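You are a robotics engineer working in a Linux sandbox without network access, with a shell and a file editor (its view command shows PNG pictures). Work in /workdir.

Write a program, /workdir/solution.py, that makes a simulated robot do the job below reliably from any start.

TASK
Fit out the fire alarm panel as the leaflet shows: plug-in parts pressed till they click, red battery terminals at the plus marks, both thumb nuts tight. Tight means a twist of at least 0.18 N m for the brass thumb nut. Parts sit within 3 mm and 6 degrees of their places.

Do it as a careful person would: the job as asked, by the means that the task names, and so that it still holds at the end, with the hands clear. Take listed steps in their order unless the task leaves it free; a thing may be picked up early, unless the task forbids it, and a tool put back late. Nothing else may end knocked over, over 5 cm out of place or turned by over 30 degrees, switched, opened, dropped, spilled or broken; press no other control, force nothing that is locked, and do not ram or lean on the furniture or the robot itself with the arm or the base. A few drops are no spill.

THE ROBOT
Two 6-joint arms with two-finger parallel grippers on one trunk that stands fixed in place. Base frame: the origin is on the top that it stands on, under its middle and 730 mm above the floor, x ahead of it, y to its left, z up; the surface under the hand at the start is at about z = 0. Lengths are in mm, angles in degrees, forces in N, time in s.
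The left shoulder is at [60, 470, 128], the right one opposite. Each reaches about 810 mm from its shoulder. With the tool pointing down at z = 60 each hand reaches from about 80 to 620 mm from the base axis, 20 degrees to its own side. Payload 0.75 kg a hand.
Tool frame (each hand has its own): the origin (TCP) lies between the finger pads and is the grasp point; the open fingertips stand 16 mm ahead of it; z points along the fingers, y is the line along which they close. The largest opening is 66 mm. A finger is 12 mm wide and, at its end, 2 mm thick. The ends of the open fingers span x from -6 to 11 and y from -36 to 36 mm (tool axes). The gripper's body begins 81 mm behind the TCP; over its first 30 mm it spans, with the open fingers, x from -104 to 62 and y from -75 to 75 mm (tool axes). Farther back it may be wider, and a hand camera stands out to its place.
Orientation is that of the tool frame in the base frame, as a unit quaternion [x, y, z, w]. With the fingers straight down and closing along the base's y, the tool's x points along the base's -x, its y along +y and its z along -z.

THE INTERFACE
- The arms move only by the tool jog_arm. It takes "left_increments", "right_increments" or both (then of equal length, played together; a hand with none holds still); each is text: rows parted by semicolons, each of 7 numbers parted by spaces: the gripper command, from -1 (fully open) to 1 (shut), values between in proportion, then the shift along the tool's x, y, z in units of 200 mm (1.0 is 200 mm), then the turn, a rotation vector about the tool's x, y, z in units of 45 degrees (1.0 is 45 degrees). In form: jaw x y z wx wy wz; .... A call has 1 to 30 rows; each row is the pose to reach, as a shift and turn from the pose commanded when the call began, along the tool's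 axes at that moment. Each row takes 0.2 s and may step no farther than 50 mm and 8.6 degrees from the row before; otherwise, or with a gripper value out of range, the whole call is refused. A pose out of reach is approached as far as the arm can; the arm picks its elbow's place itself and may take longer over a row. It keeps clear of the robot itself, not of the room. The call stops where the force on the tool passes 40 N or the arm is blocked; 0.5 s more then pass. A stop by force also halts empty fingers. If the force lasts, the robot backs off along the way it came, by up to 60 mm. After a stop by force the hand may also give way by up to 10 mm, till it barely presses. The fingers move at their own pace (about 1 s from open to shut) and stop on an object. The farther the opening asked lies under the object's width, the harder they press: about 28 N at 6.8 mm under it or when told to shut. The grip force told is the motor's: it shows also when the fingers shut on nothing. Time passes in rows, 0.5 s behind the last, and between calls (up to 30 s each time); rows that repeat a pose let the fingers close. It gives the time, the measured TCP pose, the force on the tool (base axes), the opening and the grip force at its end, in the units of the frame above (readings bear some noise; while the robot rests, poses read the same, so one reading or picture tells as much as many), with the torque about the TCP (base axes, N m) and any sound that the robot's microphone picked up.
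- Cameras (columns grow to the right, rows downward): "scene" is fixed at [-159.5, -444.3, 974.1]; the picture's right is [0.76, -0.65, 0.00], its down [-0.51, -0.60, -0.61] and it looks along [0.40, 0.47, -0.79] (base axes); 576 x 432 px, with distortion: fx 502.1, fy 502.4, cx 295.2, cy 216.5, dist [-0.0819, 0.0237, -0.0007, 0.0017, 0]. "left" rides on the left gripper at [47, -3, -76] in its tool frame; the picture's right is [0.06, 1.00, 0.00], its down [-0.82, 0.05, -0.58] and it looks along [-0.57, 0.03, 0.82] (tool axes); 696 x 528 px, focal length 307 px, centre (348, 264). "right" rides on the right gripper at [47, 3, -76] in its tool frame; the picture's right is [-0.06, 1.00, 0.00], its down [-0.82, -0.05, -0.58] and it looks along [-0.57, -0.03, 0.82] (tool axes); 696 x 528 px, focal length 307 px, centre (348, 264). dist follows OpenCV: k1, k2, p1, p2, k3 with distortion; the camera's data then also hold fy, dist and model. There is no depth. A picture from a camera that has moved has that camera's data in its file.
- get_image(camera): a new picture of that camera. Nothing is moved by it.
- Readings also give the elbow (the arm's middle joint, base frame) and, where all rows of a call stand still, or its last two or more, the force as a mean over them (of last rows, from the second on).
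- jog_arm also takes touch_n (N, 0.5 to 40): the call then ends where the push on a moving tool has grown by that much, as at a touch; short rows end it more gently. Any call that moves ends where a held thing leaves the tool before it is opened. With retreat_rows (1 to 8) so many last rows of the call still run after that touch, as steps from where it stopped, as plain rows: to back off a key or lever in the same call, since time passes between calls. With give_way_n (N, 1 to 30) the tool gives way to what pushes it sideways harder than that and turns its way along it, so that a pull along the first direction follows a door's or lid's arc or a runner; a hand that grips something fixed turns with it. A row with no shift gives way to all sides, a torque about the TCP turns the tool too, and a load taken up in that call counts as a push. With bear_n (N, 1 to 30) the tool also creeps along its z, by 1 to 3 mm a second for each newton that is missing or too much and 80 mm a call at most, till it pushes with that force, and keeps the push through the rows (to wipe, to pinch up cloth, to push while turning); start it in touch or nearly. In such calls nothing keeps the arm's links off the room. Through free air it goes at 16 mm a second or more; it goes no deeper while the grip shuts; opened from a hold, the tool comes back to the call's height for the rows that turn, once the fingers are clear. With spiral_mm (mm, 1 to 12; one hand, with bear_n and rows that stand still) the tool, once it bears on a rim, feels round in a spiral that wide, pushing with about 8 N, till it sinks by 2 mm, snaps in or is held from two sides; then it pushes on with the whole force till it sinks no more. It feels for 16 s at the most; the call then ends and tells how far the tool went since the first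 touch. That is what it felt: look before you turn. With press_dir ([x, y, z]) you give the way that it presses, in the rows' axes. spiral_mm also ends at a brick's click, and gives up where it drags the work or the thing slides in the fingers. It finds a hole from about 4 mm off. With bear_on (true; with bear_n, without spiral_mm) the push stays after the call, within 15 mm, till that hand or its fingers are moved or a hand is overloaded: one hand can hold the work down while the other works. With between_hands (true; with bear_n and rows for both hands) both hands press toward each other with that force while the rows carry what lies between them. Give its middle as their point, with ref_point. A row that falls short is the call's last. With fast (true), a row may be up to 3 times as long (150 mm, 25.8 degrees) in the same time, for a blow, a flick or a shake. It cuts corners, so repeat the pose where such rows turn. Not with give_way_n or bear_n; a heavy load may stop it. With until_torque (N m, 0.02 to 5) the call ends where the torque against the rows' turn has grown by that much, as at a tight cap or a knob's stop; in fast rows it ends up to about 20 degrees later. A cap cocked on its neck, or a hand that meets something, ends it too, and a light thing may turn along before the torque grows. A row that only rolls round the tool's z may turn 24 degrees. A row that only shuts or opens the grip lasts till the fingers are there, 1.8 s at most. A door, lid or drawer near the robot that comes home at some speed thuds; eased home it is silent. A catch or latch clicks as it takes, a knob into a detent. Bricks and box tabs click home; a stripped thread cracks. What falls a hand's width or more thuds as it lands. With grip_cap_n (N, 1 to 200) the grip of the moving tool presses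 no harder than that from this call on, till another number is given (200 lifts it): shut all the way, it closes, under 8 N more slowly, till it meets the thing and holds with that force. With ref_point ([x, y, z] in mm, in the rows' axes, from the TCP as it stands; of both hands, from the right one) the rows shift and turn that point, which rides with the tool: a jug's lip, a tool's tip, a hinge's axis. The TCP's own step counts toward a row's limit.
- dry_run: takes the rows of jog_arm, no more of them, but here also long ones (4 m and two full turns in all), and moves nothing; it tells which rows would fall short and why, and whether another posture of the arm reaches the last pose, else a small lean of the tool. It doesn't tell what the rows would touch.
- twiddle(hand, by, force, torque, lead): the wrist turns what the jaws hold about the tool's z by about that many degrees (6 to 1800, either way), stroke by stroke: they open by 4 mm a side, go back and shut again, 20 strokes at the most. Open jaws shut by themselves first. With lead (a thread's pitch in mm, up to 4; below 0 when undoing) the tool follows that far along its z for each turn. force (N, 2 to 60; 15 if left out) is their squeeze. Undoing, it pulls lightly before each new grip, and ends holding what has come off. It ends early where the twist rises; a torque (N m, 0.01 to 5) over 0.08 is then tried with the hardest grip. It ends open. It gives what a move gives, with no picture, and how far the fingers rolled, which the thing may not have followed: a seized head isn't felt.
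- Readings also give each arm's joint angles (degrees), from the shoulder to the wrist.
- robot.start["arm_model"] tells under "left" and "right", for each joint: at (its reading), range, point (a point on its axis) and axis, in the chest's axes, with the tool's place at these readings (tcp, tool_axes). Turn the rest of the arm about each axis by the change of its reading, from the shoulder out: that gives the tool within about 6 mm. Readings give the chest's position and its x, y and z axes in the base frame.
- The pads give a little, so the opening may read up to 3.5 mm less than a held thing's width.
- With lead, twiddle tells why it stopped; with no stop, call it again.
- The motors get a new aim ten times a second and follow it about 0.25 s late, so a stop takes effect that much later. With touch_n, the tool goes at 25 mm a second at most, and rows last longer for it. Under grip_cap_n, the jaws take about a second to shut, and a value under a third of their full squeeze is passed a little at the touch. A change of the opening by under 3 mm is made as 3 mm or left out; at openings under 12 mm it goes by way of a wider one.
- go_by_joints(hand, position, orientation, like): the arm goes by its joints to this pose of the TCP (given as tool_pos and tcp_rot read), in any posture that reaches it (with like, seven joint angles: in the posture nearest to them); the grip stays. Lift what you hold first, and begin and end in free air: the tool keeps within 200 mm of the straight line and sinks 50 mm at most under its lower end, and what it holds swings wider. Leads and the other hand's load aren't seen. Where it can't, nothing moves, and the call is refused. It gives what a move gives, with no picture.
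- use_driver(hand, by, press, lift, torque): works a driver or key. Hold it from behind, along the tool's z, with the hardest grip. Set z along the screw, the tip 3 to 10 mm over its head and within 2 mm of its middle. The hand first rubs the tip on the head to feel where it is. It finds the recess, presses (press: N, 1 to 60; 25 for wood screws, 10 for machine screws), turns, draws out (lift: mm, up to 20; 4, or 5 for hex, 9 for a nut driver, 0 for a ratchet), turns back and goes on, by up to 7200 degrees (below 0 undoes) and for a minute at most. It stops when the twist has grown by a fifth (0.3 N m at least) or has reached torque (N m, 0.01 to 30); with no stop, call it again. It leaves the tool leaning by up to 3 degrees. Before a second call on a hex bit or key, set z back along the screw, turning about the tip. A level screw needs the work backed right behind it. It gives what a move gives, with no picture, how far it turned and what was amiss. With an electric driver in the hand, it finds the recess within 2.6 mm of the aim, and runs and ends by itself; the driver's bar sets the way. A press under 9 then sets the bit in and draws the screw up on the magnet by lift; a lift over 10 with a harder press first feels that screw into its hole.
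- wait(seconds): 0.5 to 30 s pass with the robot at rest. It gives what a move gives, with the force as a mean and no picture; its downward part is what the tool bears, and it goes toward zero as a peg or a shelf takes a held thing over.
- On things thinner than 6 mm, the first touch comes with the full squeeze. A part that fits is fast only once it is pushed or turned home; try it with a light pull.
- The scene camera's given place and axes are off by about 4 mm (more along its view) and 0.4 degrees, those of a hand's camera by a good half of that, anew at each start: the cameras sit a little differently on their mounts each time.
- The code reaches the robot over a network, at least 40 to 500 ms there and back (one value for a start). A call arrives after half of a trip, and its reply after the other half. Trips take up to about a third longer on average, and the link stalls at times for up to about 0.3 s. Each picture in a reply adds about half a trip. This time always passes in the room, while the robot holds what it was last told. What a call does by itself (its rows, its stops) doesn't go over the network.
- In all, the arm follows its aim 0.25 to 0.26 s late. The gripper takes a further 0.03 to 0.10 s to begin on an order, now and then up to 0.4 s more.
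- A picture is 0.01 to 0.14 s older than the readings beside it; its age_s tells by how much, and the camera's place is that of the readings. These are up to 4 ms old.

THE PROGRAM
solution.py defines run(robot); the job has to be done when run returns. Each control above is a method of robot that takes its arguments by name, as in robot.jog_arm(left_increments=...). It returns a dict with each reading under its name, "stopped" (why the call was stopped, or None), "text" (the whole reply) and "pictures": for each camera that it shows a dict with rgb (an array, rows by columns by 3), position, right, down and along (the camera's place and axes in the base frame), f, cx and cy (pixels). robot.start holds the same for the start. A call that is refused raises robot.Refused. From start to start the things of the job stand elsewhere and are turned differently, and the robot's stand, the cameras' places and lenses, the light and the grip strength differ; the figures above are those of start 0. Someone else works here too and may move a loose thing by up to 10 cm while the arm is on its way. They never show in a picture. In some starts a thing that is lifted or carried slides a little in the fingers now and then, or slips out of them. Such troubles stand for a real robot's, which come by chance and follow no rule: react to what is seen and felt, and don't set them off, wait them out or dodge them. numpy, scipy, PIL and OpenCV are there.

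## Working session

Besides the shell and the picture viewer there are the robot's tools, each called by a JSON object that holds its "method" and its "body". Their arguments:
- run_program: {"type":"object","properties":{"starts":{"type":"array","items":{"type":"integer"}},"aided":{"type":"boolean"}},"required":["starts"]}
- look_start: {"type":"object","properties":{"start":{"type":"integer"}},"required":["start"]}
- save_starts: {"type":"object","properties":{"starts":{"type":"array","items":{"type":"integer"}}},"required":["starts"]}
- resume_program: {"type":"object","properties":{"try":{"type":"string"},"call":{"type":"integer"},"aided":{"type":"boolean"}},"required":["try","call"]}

Start 0 reads:
time_s: 0.0
left_tool_pos: [374.9, 345.3, 262.5]
left_tcp_rot: [0.0, 1.0, 0.003, -0.008]
left_contact_force: [1.0, 0.2, 0.4]
left_ft_torque: [-0.02, -0.02, -0.02]
left_finger_gap: 66.0
left_gripper_force: 0.0
left_joint angles: [21.5, -3.1, 0.0, 87.0, 0.1, 96.9, 21.5]
left_elbow: [99.9, 453.9, 431.0]
right_tool_pos: [395.2, -469.0, 203.1]
right_tcp_rot: [0.0, 1.0, 0.001, -0.008]
right_contact_force: [-0.2, -0.6, -0.7]
right_ft_torque: [0.02, 0.0, 0.03]
right_finger_gap: 66.0
right_gripper_force: 0.0
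right_joint angles: [0.1, -3.8, 0.0, 99.2, 0.1, 85.5, 0.1]
right_elbow: [100.0, -469.9, 430.9]
chest position: [0.1, 0.1, 128.0]
chest axes: [[1.0, 0.0, 0.0], [0.0, 1.0, 0.0], [0.0, 0.0, 1.0]]
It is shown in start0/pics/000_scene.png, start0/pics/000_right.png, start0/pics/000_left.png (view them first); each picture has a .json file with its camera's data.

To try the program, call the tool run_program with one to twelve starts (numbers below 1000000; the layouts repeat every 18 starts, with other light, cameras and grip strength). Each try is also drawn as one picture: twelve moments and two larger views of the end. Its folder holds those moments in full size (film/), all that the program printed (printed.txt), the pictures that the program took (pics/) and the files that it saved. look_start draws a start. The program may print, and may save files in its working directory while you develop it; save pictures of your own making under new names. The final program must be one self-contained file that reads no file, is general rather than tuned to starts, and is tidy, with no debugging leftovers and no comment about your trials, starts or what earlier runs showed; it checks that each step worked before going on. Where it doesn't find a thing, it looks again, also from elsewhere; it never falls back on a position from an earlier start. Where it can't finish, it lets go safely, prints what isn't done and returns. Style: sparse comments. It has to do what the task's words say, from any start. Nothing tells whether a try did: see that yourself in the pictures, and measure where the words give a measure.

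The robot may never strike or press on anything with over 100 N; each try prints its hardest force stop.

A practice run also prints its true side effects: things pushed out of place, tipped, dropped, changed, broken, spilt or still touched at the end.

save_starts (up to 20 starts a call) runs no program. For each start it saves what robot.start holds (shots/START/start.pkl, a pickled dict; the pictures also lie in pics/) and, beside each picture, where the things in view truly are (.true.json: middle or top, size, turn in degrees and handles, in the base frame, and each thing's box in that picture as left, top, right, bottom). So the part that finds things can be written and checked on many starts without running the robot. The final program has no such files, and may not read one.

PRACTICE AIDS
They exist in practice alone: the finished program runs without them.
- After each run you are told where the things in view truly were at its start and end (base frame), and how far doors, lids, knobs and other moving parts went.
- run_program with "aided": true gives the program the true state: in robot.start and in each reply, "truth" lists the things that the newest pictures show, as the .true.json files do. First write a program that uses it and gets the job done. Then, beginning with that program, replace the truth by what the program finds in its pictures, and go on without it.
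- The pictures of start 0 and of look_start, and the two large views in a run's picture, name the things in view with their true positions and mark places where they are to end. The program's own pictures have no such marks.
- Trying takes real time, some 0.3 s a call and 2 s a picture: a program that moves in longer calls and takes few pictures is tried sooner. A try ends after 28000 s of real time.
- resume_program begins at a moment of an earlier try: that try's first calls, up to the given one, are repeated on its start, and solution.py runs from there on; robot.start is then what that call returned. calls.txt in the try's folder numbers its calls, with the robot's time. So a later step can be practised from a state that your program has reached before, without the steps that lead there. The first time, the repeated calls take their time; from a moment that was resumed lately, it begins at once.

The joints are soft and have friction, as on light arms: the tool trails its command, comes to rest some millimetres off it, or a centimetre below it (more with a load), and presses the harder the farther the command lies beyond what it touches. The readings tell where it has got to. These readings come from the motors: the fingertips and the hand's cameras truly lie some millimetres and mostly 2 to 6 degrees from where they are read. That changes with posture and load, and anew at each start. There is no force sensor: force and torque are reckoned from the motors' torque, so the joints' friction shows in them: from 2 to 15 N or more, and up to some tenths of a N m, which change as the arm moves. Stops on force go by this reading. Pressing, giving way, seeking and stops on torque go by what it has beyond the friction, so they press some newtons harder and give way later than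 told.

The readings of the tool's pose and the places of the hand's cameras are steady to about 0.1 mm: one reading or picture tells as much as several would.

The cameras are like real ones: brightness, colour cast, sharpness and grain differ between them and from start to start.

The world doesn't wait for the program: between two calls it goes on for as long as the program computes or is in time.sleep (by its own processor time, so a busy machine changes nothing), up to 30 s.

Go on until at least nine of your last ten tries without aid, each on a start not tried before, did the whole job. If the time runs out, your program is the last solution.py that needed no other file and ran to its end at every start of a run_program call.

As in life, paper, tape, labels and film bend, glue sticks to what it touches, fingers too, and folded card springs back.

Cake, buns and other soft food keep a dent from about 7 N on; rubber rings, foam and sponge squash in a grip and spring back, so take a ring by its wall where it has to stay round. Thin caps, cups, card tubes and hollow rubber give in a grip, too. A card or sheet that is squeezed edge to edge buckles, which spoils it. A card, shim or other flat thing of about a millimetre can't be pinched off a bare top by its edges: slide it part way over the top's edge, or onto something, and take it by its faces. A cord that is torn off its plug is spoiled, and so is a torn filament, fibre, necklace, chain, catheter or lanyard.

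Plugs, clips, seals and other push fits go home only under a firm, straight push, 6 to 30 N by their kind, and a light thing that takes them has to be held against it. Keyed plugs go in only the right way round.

```bash
cd /workdir; ls -laR . | head -60; for f in start0/pics/*.json; do echo $f; cat $f; echo; done; nproc; free -g
```

```text
.:
total 16
drwxr-xr-x  4 agent agent 4096 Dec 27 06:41 .
drwxr-xr-x 22 root  root  4096 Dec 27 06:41 ..
drwxr-xr-x  2 agent agent 4096 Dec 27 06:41 pics
drwxr-xr-x  3 agent agent 4096 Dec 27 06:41 start0

./pics:
total 8
drwxr-xr-x 2 agent agent 4096 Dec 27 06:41 .
drwxr-xr-x 4 agent agent 4096 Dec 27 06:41 ..

./start0:
total 12
drwxr-xr-x 3 agent agent 4096 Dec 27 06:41 .
drwxr-xr-x 4 agent agent 4096 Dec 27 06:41 ..
drwxr-xr-x 2 agent agent 4096 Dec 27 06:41 pics

./start0/pics:
total 1368
drwxr-xr-x 2 agent agent   4096 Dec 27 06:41 .
drwxr-xr-x 3 agent agent   4096 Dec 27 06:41 ..
-rw-r--r-- 1 agent agent    194 Jan  1  1970 000_left.json
-rw-r--r-- 1 agent agent 516897 Jan  1  1970 000_left.png
-rw-r--r-- 1 agent agent    197 Jan  1  1970 000_right.json
-rw-r--r-- 1 agent agent 470868 Jan  1  1970 000_right.png
-rw-r--r-- 1 agent agent    275 Jan  1  1970 000_scene.json
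-rw-r--r-- 1 agent agent 385047 Jan  1  1970 000_scene.png
start0/pics/000_left.json
{"position": [329.4, 341.9, 338.9], "right": [-0.0598, 0.9982, 0.0055], "down": [0.8252, 0.0463, 0.563], "along": [0.5616, 0.0382, -0.8265], "f": 307.3, "cx": 348.0, "cy": 264.0, "age_s": 0.037}
start0/pics/000_right.json
{"position": [349.2, -465.8, 278.6], "right": [0.0597, 0.9982, 0.0015], "down": [0.8254, -0.0503, 0.5624], "along": [0.5614, -0.0324, -0.8269], "f": 307.3, "cx": 348.0, "cy": 264.0, "age_s": 0.034}
start0/pics/000_scene.json
{"position": [-159.5, -444.3, 974.1], "right": [0.7624, -0.6471, 0.0], "down": [-0.5106, -0.6015, -0.6144], "along": [0.3976, 0.4684, -0.789], "f": 502.1, "cx": 295.2, "cy": 216.5, "fy": 502.4, "dist": [-0.0819, 0.0237, -0.0007, 0.0017, 0], "model": "radial", "age_s": 0.037}
2
               total        used        free      shared  buff/cache   available
Mem:               3           0           3           0           0           3
Swap:              0           0           0
```

View /workdir/start0/pics/000_scene.png

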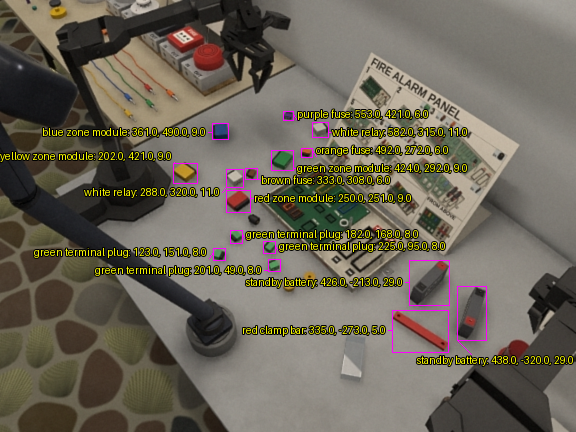

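View /workdir/start0/pics/000_right.png

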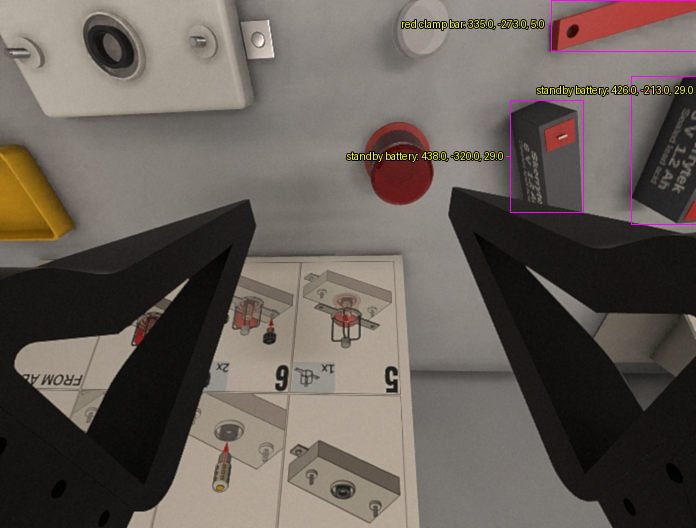

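View /workdir/start0/pics/000_left.png

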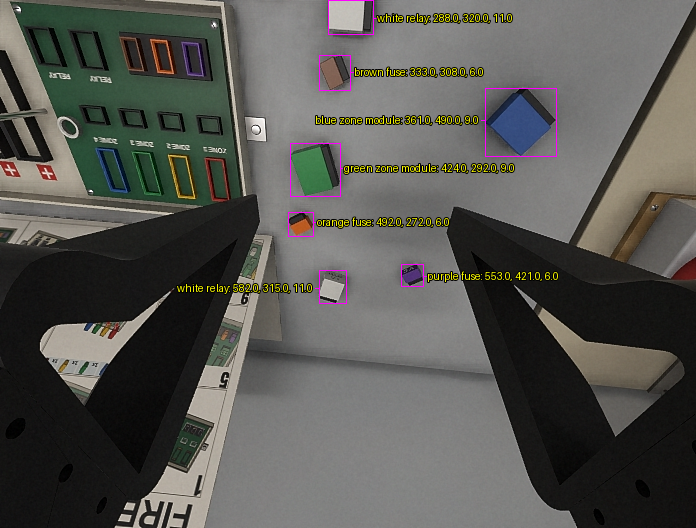

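{"method": "save_starts", "body": {"starts": [0,1,2,3,4,5,6,7,8,9,10,11,12,13,14,15,16,17]}}

```text
shots/0: start.pkl, pics/000_scene.true.json, pics/000_right.true.json, pics/000_left.true.json
shots/1: start.pkl, pics/000_scene.true.json, pics/000_right.true.json, pics/000_left.true.json
shots/2: start.pkl, pics/000_scene.true.json, pics/000_right.true.json, pics/000_left.true.json
shots/3: start.pkl, pics/000_scene.true.json, pics/000_right.true.json, pics/000_left.true.json
shots/4: start.pkl, pics/000_scene.true.json, pics/000_right.true.json, pics/000_left.true.json
shots/5: start.pkl, pics/000_scene.true.json, pics/000_right.true.json, pics/000_left.true.json
shots/6: start.pkl, pics/000_scene.true.json, pics/000_right.true.json, pics/000_left.true.json
shots/7: start.pkl, pics/000_scene.true.json, pics/000_right.true.json, pics/000_left.true.json
shots/8: start.pkl, pics/000_scene.true.json, pics/000_right.true.json, pics/000_left.true.json
shots/9: start.pkl, pics/000_scene.true.json, pics/000_right.true.json, pics/000_left.true.json
shots/10: start.pkl, pics/000_scene.true.json, pics/000_right.true.json, pics/000_left.true.json
shots/11: start.pkl, pics/000_scene.true.json, pics/000_right.true.json, pics/000_left.true.json
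shots/12: start.pkl, pics/000_scene.true.json, pics/000_right.true.json, pics/000_left.true.json
shots/13: start.pkl, pics/000_scene.true.json, pics/000_right.true.json, pics/000_left.true.json
shots/14: start.pkl, pics/000_scene.true.json, pics/000_right.true.json, pics/000_left.true.json
shots/15: start.pkl, pics/000_scene.true.json, pics/000_right.true.json, pics/000_left.true.json
shots/16: start.pkl, pics/000_scene.true.json, pics/000_right.true.json, pics/000_left.true.json
shots/17: start.pkl, pics/000_scene.true.json, pics/000_right.true.json, pics/000_left.true.json
```

{"method": "look_start", "body": {"start": 1}}

```text
time_s: 0.0
left_tool_pos: [276.0, 221.3, 325.1]
left_tcp_rot: [0.001, 1.0, 0.005, -0.005]
left_contact_force: [-0.3, -0.8, 0.5]
left_ft_torque: [-0.01, 0.01, 0.0]
left_finger_gap: 66.0
left_gripper_force: 0.0
left_joint angles: [49.0, -2.3, 0.0, 73.9, 0.1, 109.2, 48.8]
left_elbow: [90.9, 433.9, 430.0]
right_tool_pos: [288.2, -21.1, 240.2]
right_tcp_rot: [-0.002, 1.0, -0.008, -0.004]
right_contact_force: [-0.1, 0.8, 0.4]
right_ft_torque: [0.0, 0.0, 0.01]
right_finger_gap: 66.0
right_gripper_force: 0.0
right_joint angles: [63.0, 36.7, 0.0, 32.5, 0.1, 111.9, 62.8]
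right_elbow: [163.0, -268.0, 333.0]
chest position: [-0.3, 0.1, 128.1]
chest axes: [[1.0, 0.0, 0.0], [0.0, 1.0, 0.0], [0.0, 0.0, 1.0]]
pictures: runs/002_start1/pics/000_scene.png, runs/002_start1/pics/000_right.png, runs/002_start1/pics/000_left.png
```

```bash
cd /workdir; ls -R shots/0; for f in shots/0/pics/*.true.json; do echo $f; cat $f; echo; done; python3 -c "
import pickle
d=pickle.load(open('shots/0/start.pkl','rb'))
for k,v in d.items():
    if k=='pictures':
        for c,p in v.items(): print(c,{a:(b if a!='rgb' else b.shape) for a,b in p.items()})
    else: print(k,repr(v))
"; python3 -V; pip list 2>/dev/null
```

```text
shots/0:
pics
start.pkl

shots/0/pics:
000_left.json
000_left.png
000_left.true.json
000_right.json
000_right.png
000_right.true.json
000_scene.json
000_scene.png
000_scene.true.json
shots/0/pics/000_left.true.json
{"time_s": 0.0, "things": [{"name": "standby battery", "centre": [426.0, -213.0, 29.0], "size": [24.0, 97.0, 57.0], "yaw": -86.0, "tilt": 0, "foot_top_z": [0.0, 57.0]}, {"name": "standby battery", "centre": [438.0, -320.0, 29.0], "size": [24.0, 97.0, 57.0], "yaw": 113.0, "tilt": 0, "foot_top_z": [0.0, 57.0]}, {"name": "red clamp bar", "centre": [335.0, -273.0, 5.0], "size": [123.0, 18.0, 10.0], "yaw": -78.0, "tilt": 0, "foot_top_z": [0.0, 10.0]}, {"name": "red zone module", "centre": [250.0, 251.0, 9.0], "size": [18.0, 46.0, 40.0], "yaw": -86.0, "tilt": 90, "foot_top_z": [0.0, 18.0]}, {"name": "green terminal plug", "centre": [123.0, 151.0, 8.0], "size": [21.0, 15.0, 21.0], "yaw": -147.0, "tilt": 90, "foot_top_z": [0.0, 15.0]}, {"name": "yellow zone module", "centre": [202.0, 421.0, 9.0], "size": [18.0, 46.0, 40.0], "yaw": 10.0, "tilt": 90, "foot_top_z": [0.0, 18.0]}, {"name": "green terminal plug", "centre": [225.0, 95.0, 8.0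], "size": [21.0, 15.0, 21.0], "yaw": 14.0, "tilt": 90, "foot_top_z": [0.0, 15.0]}, {"name": "green zone module", "centre": [424.0, 292.0, 9.0], "size": [18.0, 46.0, 40.0], "yaw": 109.0, "tilt": 90, "foot_top_z": [0.0, 18.0], "box": [290, 143, 340, 196]}, {"name": "green terminal plug", "centre": [182.0, 168.0, 8.0], "size": [21.0, 15.0, 21.0], "yaw": 94.0, "tilt": 90, "foot_top_z": [0.0, 15.0]}, {"name": "blue zone module", "centre": [361.0, 490.0, 9.0], "size": [18.0, 46.0, 40.0], "yaw": 147.0, "tilt": 90, "foot_top_z": [0.0, 18.0], "box": [485, 88, 556, 156]}, {"name": "green terminal plug", "centre": [201.0, 49.0, 8.0], "size": [21.0, 15.0, 21.0], "yaw": -13.0, "tilt": 90, "foot_top_z": [0.0, 15.0]}, {"name": "purple fuse", "centre": [553.0, 421.0, 6.0], "size": [12.0, 23.0, 21.0], "yaw": 35.0, "tilt": 90, "foot_top_z": [0.0, 12.0], "box": [401, 264, 423, 286]}, {"name": "orange fuse", "centre": [492.0, 272.0, 6.0], "size": [12.0, 23.0, 21.0], "yaw": -148.0, "tilt": 90, "foot_top_z": [0.0, 12.0], "box": [288, 212, 313, 236]}, {"name": "brown fuse", "centre": [333.0, 308.0, 6.0], "size": [12.0, 23.0, 21.0], "yaw": 118.0, "tilt": 90, "foot_top_z": [0.0, 12.0], "box": [319, 55, 350, 90]}, {"name": "white relay", "centre": [288.0, 320.0, 11.0], "size": [21.0, 28.0, 36.0], "yaw": 90.0, "tilt": 90, "foot_top_z": [0.0, 21.0], "box": [328, 0, 373, 34]}, {"name": "white relay", "centre": [582.0, 315.0, 11.0], "size": [21.0, 28.0, 36.0], "yaw": -14.0, "tilt": 90, "foot_top_z": [0.0, 21.0], "box": [319, 270, 346, 303]}]}
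shots/0/pics/000_right.true.json
{"time_s": 0.0, "things": [{"name": "standby battery", "centre": [426.0, -213.0, 29.0], "size": [24.0, 97.0, 57.0], "yaw": -86.0, "tilt": 0, "foot_top_z": [0.0, 57.0], "box": [631, 76, 696, 224]}, {"name": "standby battery", "centre": [438.0, -320.0, 29.0], "size": [24.0, 97.0, 57.0], "yaw": 113.0, "tilt": 0, "foot_top_z": [0.0, 57.0], "box": [510, 100, 583, 212]}, {"name": "red clamp bar", "centre": [335.0, -273.0, 5.0], "size": [123.0, 18.0, 10.0], "yaw": -78.0, "tilt": 0, "foot_top_z": [0.0, 10.0], "box": [551, 0, 696, 51]}, {"name": "red zone module", "centre": [250.0, 251.0, 9.0], "size": [18.0, 46.0, 40.0], "yaw": -86.0, "tilt": 90, "foot_top_z": [0.0, 18.0]}, {"name": "green terminal plug", "centre": [123.0, 151.0, 8.0], "size": [21.0, 15.0, 21.0], "yaw": -147.0, "tilt": 90, "foot_top_z": [0.0, 15.0]}, {"name": "yellow zone module", "centre": [202.0, 421.0, 9.0], "size": [18.0, 46.0, 40.0], "yaw": 10.0, "tilt": 90, "foot_top_z": [0.0, 18.0]}, {"name": "green terminal plug", "centre": [225.0, 95.0, 8.0], "size": [21.0, 15.0, 21.0], "yaw": 14.0, "tilt": 90, "foot_top_z": [0.0, 15.0]}, {"name": "green zone module", "centre": [424.0, 292.0, 9.0], "size": [18.0, 46.0, 40.0], "yaw": 109.0, "tilt": 90, "foot_top_z": [0.0, 18.0]}, {"name": "green terminal plug", "centre": [182.0, 168.0, 8.0], "size": [21.0, 15.0, 21.0], "yaw": 94.0, "tilt": 90, "foot_top_z": [0.0, 15.0]}, {"name": "blue zone module", "centre": [361.0, 490.0, 9.0], "size": [18.0, 46.0, 40.0], "yaw": 147.0, "tilt": 90, "foot_top_z": [0.0, 18.0]}, {"name": "green terminal plug", "centre": [201.0, 49.0, 8.0], "size": [21.0, 15.0, 21.0], "yaw": -13.0, "tilt": 90, "foot_top_z": [0.0, 15.0]}, {"name": "purple fuse", "centre": [553.0, 421.0, 6.0], "size": [12.0, 23.0, 21.0], "yaw":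 35.0, "tilt": 90, "foot_top_z": [0.0, 12.0]}, {"name": "orange fuse", "centre": [492.0, 272.0, 6.0], "size": [12.0, 23.0, 21.0], "yaw": -148.0, "tilt": 90, "foot_top_z": [0.0, 12.0]}, {"name": "brown fuse", "centre": [333.0, 308.0, 6.0], "size": [12.0, 23.0, 21.0], "yaw": 118.0, "tilt": 90, "foot_top_z": [0.0, 12.0]}, {"name": "white relay", "centre": [288.0, 320.0, 11.0], "size": [21.0, 28.0, 36.0], "yaw": 90.0, "tilt": 90, "foot_top_z": [0.0, 21.0]}, {"name": "white relay", "centre": [582.0, 315.0, 11.0], "size": [21.0, 28.0, 36.0], "yaw": -14.0, "tilt": 90, "foot_top_z": [0.0, 21.0]}]}
shots/0/pics/000_scene.true.json
{"time_s": 0.0, "things": [{"name": "standby battery", "centre": [426.0, -213.0, 29.0], "size": [24.0, 97.0, 57.0], "yaw": -86.0, "tilt": 0, "foot_top_z": [0.0, 57.0], "box": [409, 260, 449, 305]}, {"name": "standby battery", "centre": [438.0, -320.0, 29.0], "size": [24.0, 97.0, 57.0], "yaw": 113.0, "tilt": 0, "foot_top_z": [0.0, 57.0], "box": [457, 286, 486, 340]}, {"name": "red clamp bar", "centre": [335.0, -273.0, 5.0], "size": [123.0, 18.0, 10.0], "yaw": -78.0, "tilt": 0, "foot_top_z": [0.0, 10.0], "box": [392, 310, 448, 352]}, {"name": "red zone module", "centre": [250.0, 251.0, 9.0], "size": [18.0, 46.0, 40.0], "yaw": -86.0, "tilt": 90, "foot_top_z": [0.0, 18.0], "box": [226, 190, 250, 212]}, {"name": "green terminal plug", "centre": [123.0, 151.0, 8.0], "size": [21.0, 15.0, 21.0], "yaw": -147.0, "tilt": 90, "foot_top_z": [0.0, 15.0], "box": [213, 248, 225, 260]}, {"name": "yellow zone module", "centre": [202.0, 421.0, 9.0], "size": [18.0, 46.0, 40.0], "yaw": 10.0, "tilt": 90, "foot_top_z": [0.0, 18.0], "box": [173, 163, 197, 183]}, {"name": "green terminal plug", "centre": [225.0, 95.0, 8.0], "size": [21.0, 15.0, 21.0], "yaw": 14.0, "tilt": 90, "foot_top_z":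 [0.0, 15.0], "box": [263, 241, 275, 253]}, {"name": "green zone module", "centre": [424.0, 292.0, 9.0], "size": [18.0, 46.0, 40.0], "yaw": 109.0, "tilt": 90, "foot_top_z": [0.0, 18.0], "box": [271, 150, 293, 170]}, {"name": "green terminal plug", "centre": [182.0, 168.0, 8.0], "size": [21.0, 15.0, 21.0], "yaw": 94.0, "tilt": 90, "foot_top_z": [0.0, 15.0], "box": [230, 230, 242, 243]}, {"name": "blue zone module", "centre": [361.0, 490.0, 9.0], "size": [18.0, 46.0, 40.0], "yaw": 147.0, "tilt": 90, "foot_top_z": [0.0, 18.0], "box": [212, 123, 228, 139]}, {"name": "green terminal plug", "centre": [201.0, 49.0, 8.0], "size": [21.0, 15.0, 21.0], "yaw": -13.0, "tilt": 90, "foot_top_z": [0.0, 15.0], "box": [268, 259, 280, 271]}, {"name": "purple fuse", "centre": [553.0, 421.0, 6.0], "size": [12.0, 23.0, 21.0], "yaw": 35.0, "tilt": 90, "foot_top_z": [0.0, 12.0], "box": [283, 111, 293, 120]}, {"name": "orange fuse", "centre": [492.0, 272.0, 6.0], "size": [12.0, 23.0, 21.0], "yaw": -148.0, "tilt": 90, "foot_top_z": [0.0, 12.0], "box": [301, 148, 312, 157]}, {"name": "brown fuse", "centre": [333.0, 308.0, 6.0], "size": [12.0, 23.0, 21.0], "yaw": 118.0, "tilt": 90, "foot_top_z": [0.0, 12.0], "box": [245, 168, 257, 179]}, {"name": "white relay", "centre": [288.0, 320.0, 11.0], "size": [21.0, 28.0, 36.0], "yaw": 90.0, "tilt": 90, "foot_top_z": [0.0, 21.0], "box": [226, 169, 243, 187]}, {"name": "white relay", "centre": [582.0, 315.0, 11.0], "size": [21.0, 28.0, 36.0], "yaw": -14.0, "tilt": 90, "foot_top_z": [0.0, 21.0], "box": [312, 122, 328, 137]}]}
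stopped None
text 'time_s: 0.0\nleft_tool_pos: [374.9, 345.3, 262.5]\nleft_tcp_rot: [0.0, 1.0, 0.003, -0.008]\nleft_contact_force: [1.0, 0.2, 0.4]\nleft_ft_torque: [-0.02, -0.02, -0.02]\nleft_finger_gap: 66.0\nleft_gripper_force: 0.0\nleft_joint angles: [21.5, -3.1, 0.0, 87.0, 0.1, 96.9, 21.5]\nleft_elbow: [99.9, 453.9, 431.0]\nright_tool_pos: [395.2, -469.0, 203.1]\nright_tcp_rot: [0.0, 1.0, 0.001, -0.008]\nright_contact_force: [-0.2, -0.6, -0.7]\nright_ft_torque: [0.02, 0.0, 0.03]\nright_finger_gap: 66.0\nright_gripper_force: 0.0\nright_joint angles: [0.1, -3.8, 0.0, 99.2, 0.1, 85.5, 0.1]\nright_elbow: [100.0, -469.9, 430.9]\nchest position: [0.1, 0.1, 128.0]\nchest axes: [[1.0, 0.0, 0.0], [0.0, 1.0, 0.0], [0.0, 0.0, 1.0]]'
time_s 0.0
left_tool_pos [374.9, 345.3, 262.5]
left_tcp_rot [0.0, 1.0, 0.003, -0.008]
left_contact_force [1.0, 0.2, 0.4]
left_ft_torque [-0.02, -0.02, -0.02]
left_finger_gap 66.0
left_gripper_force 0.0
left_joint angles [21.5, -3.1, 0.0, 87.0, 0.1, 96.9, 21.5]
left_elbow [99.9, 453.9, 431.0]
right_tool_pos [395.2, -469.0, 203.1]
right_tcp_rot [0.0, 1.0, 0.001, -0.008]
right_contact_force [-0.2, -0.6, -0.7]
right_ft_torque [0.02, 0.0, 0.03]
right_finger_gap 66.0
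right_gripper_force 0.0
right_joint angles [0.1, -3.8, 0.0, 99.2, 0.1, 85.5, 0.1]
right_elbow [100.0, -469.9, 430.9]
chest position [0.1, 0.1, 128.0]
chest axes [[1.0, 0.0, 0.0], [0.0, 1.0, 0.0], [0.0, 0.0, 1.0]]
scene {'position': array([-159.5, -444.3,  974.1]), 'right': array([ 0.7624, -0.6471,  0.    ]), 'down': array([-0.5106, -0.6015, -0.6144]), 'along': array([ 0.3976,  0.4684, -0.789 ]), 'f': 502.1, 'cx': 295.2, 'cy': 216.5, 'fy': 502.4, 'dist': array([-0.0819,  0.0237, -0.0007,  0.0017,  0.    ]), 'model': 'radial', 'age_s': 0.037, 'rgb': (432, 576, 3)}
right {'position': array([ 349.2, -465.8,  278.6]), 'right': array([0.0597, 0.9982, 0.0015]), 'down': array([ 0.8254, -0.0503,  0.5624]), 'along': array([ 0.5614, -0.0324, -0.8269]), 'f': 307.3, 'cx': 348.0, 'cy': 264.0, 'age_s': 0.034, 'rgb': (528, 696, 3)}
left {'position': array([329.4, 341.9, 338.9]), 'right': array([-0.0598,  0.9982,  0.0055]), 'down': array([0.8252, 0.0463, 0.563 ]), 'along': array([ 0.5616,  0.0382, -0.8265]), 'f': 307.3, 'cx': 348.0, 'cy': 264.0, 'age_s': 0.037, 'rgb': (528, 696, 3)}
arm_model {'left': {'at': [21.52, -3.05, 0.0, 87.04, 0.1, 96.94, 21.47], 'range': [[-175.0, 175.0], [-104.0, 70.0], [0.0, 0.0], [2.0, 178.0], [-175.0, 175.0], [-105.0, 126.0], [-175.0, 175.0]], 'point': [[60.0, 470.0, -48.0], [60.0, 470.0, 0.0], [60.0, 470.0, 0.0], [100.5, 454.0, 302.8], [285.5, 381.1, 323.7], [378.0, 344.6, 334.2], [376.4, 345.1, 229.5]], 'axis': [[0.0, 0.0, -1.0], [0.3668, 0.9303, 0.0], [0.0, 0.0, 0.0], [0.3668, 0.9303, 0.0], [-0.9252, 0.3647, -0.1048], [0.3669, 0.9303, -0.0017], [0.0157, -0.0044, 0.9999]], 'slides': [False, False, False, False, False, False, False], 'tcp': [375.0, 345.5, 134.5], 'tool_axes': [[-0.9999, 0.0001, 0.0149], [0.0002, 1.0, 0.0044], [-0.0149, 0.0044, -0.9999]]}, 'right':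 {'at': [0.1, -3.78, 0.0, 99.22, 0.12, 85.48, 0.07], 'range': [[-175.0, 175.0], [-104.0, 70.0], [0.0, 0.0], [2.0, 178.0], [-175.0, 175.0], [-105.0, 126.0], [-175.0, 175.0]], 'point': [[60.0, -470.0, -48.0], [60.0, -470.0, 0.0], [60.0, -470.0, 0.0], [99.6, -469.9, 303.3], [298.7, -469.6, 284.4], [398.3, -469.4, 274.9], [396.6, -469.2, 170.2]], 'axis': [[0.0, 0.0, 1.0], [-0.0018, 1.0, 0.0], [0.0, 0.0, 0.0], [-0.0018, 1.0, 0.0], [0.9955, 0.0018, -0.0947], [-0.0016, 1.0, 0.002], [-0.0159, 0.002, -0.9999]], 'slides': [False, False, False, False, False, False, False], 'tcp': [395.2, -469.0, 75.2], 'tool_axes': [[-0.9999, 0.0004, 0.0151], [0.0004, 1.0, 0.002], [-0.0151, 0.002, -0.9999]]}}
Python 3.13.15
```

View /workdir/runs/002_start1/pics/000_scene.png

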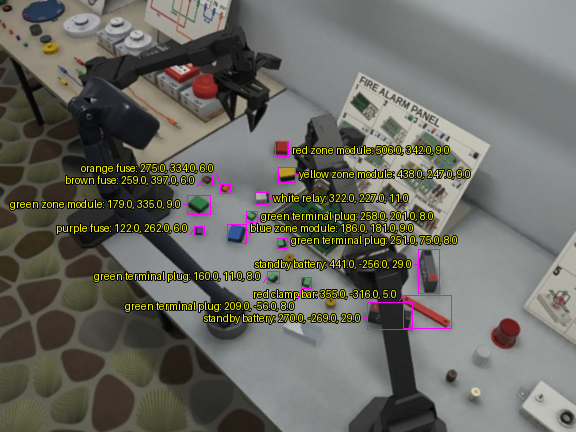

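View /workdir/runs/002_start1/pics/000_right.png

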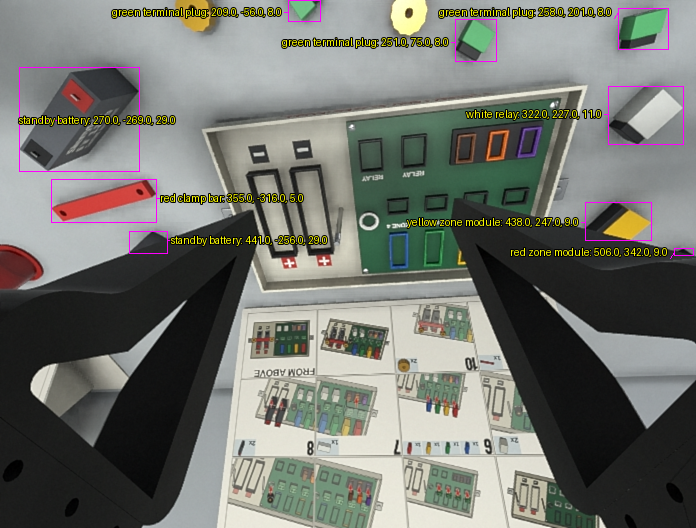

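View /workdir/runs/002_start1/pics/000_left.png

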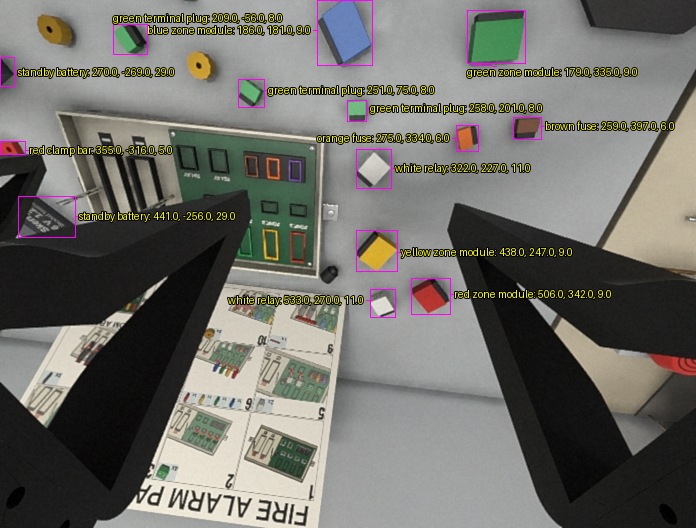

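```bash
cd /workdir; python3 -c "
import cv2,numpy as np
print(cv2.__version__, np.__version__)
import scipy; print(scipy.__version__)
for k in range(3):
    ims=[cv2.imread(f'shots/{i}/pics/000_scene.png') for i in range(6*k,6*k+6)]
    m=np.vstack([np.hstack(ims[:3]),np.hstack(ims[3:])])
    cv2.imwrite(f'/tmp/m{k}.png',m)
im=cv2.imread('shots/0/pics/000_scene.png')
cv2.imwrite('/tmp/a.png',cv2.resize(im[40:400,150:530],None,fx=4,fy=4,interpolation=cv2.INTER_CUBIC))
"; which gcc g++ cc; python3 -c "import numba" ; python3 -c "import torch"; python3 -c "import matplotlib"; python3 -c "import sklearn"; python3 -c "import mujoco"
```

```text
4.12.0 2.3.5
1.16.1which: no gcc in (/usr/local/sbin:/usr/local/bin:/usr/sbin:/usr/bin:/sbin:/bin)
which: no g++ in (/usr/local/sbin:/usr/local/bin:/usr/sbin:/usr/bin:/sbin:/bin)
which: no cc in (/usr/local/sbin:/usr/local/bin:/usr/sbin:/usr/bin:/sbin:/bin)
Traceback (most recent call last):
  File "<string>", line 1, in <module>
    import numba
ModuleNotFoundError: No module named 'numba'
Traceback (most recent call last):
  File "<string>", line 1, in <module>
    import torch
ModuleNotFoundError: No module named 'torch'
Traceback (most recent call last):
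  File "<string>", line 1, in <module>
    import matplotlib
ModuleNotFoundError: No module named 'matplotlib'
Traceback (most recent call last):
  File "<string>", line 1, in <module>
    import sklearn
ModuleNotFoundError: No module named 'sklearn'
```

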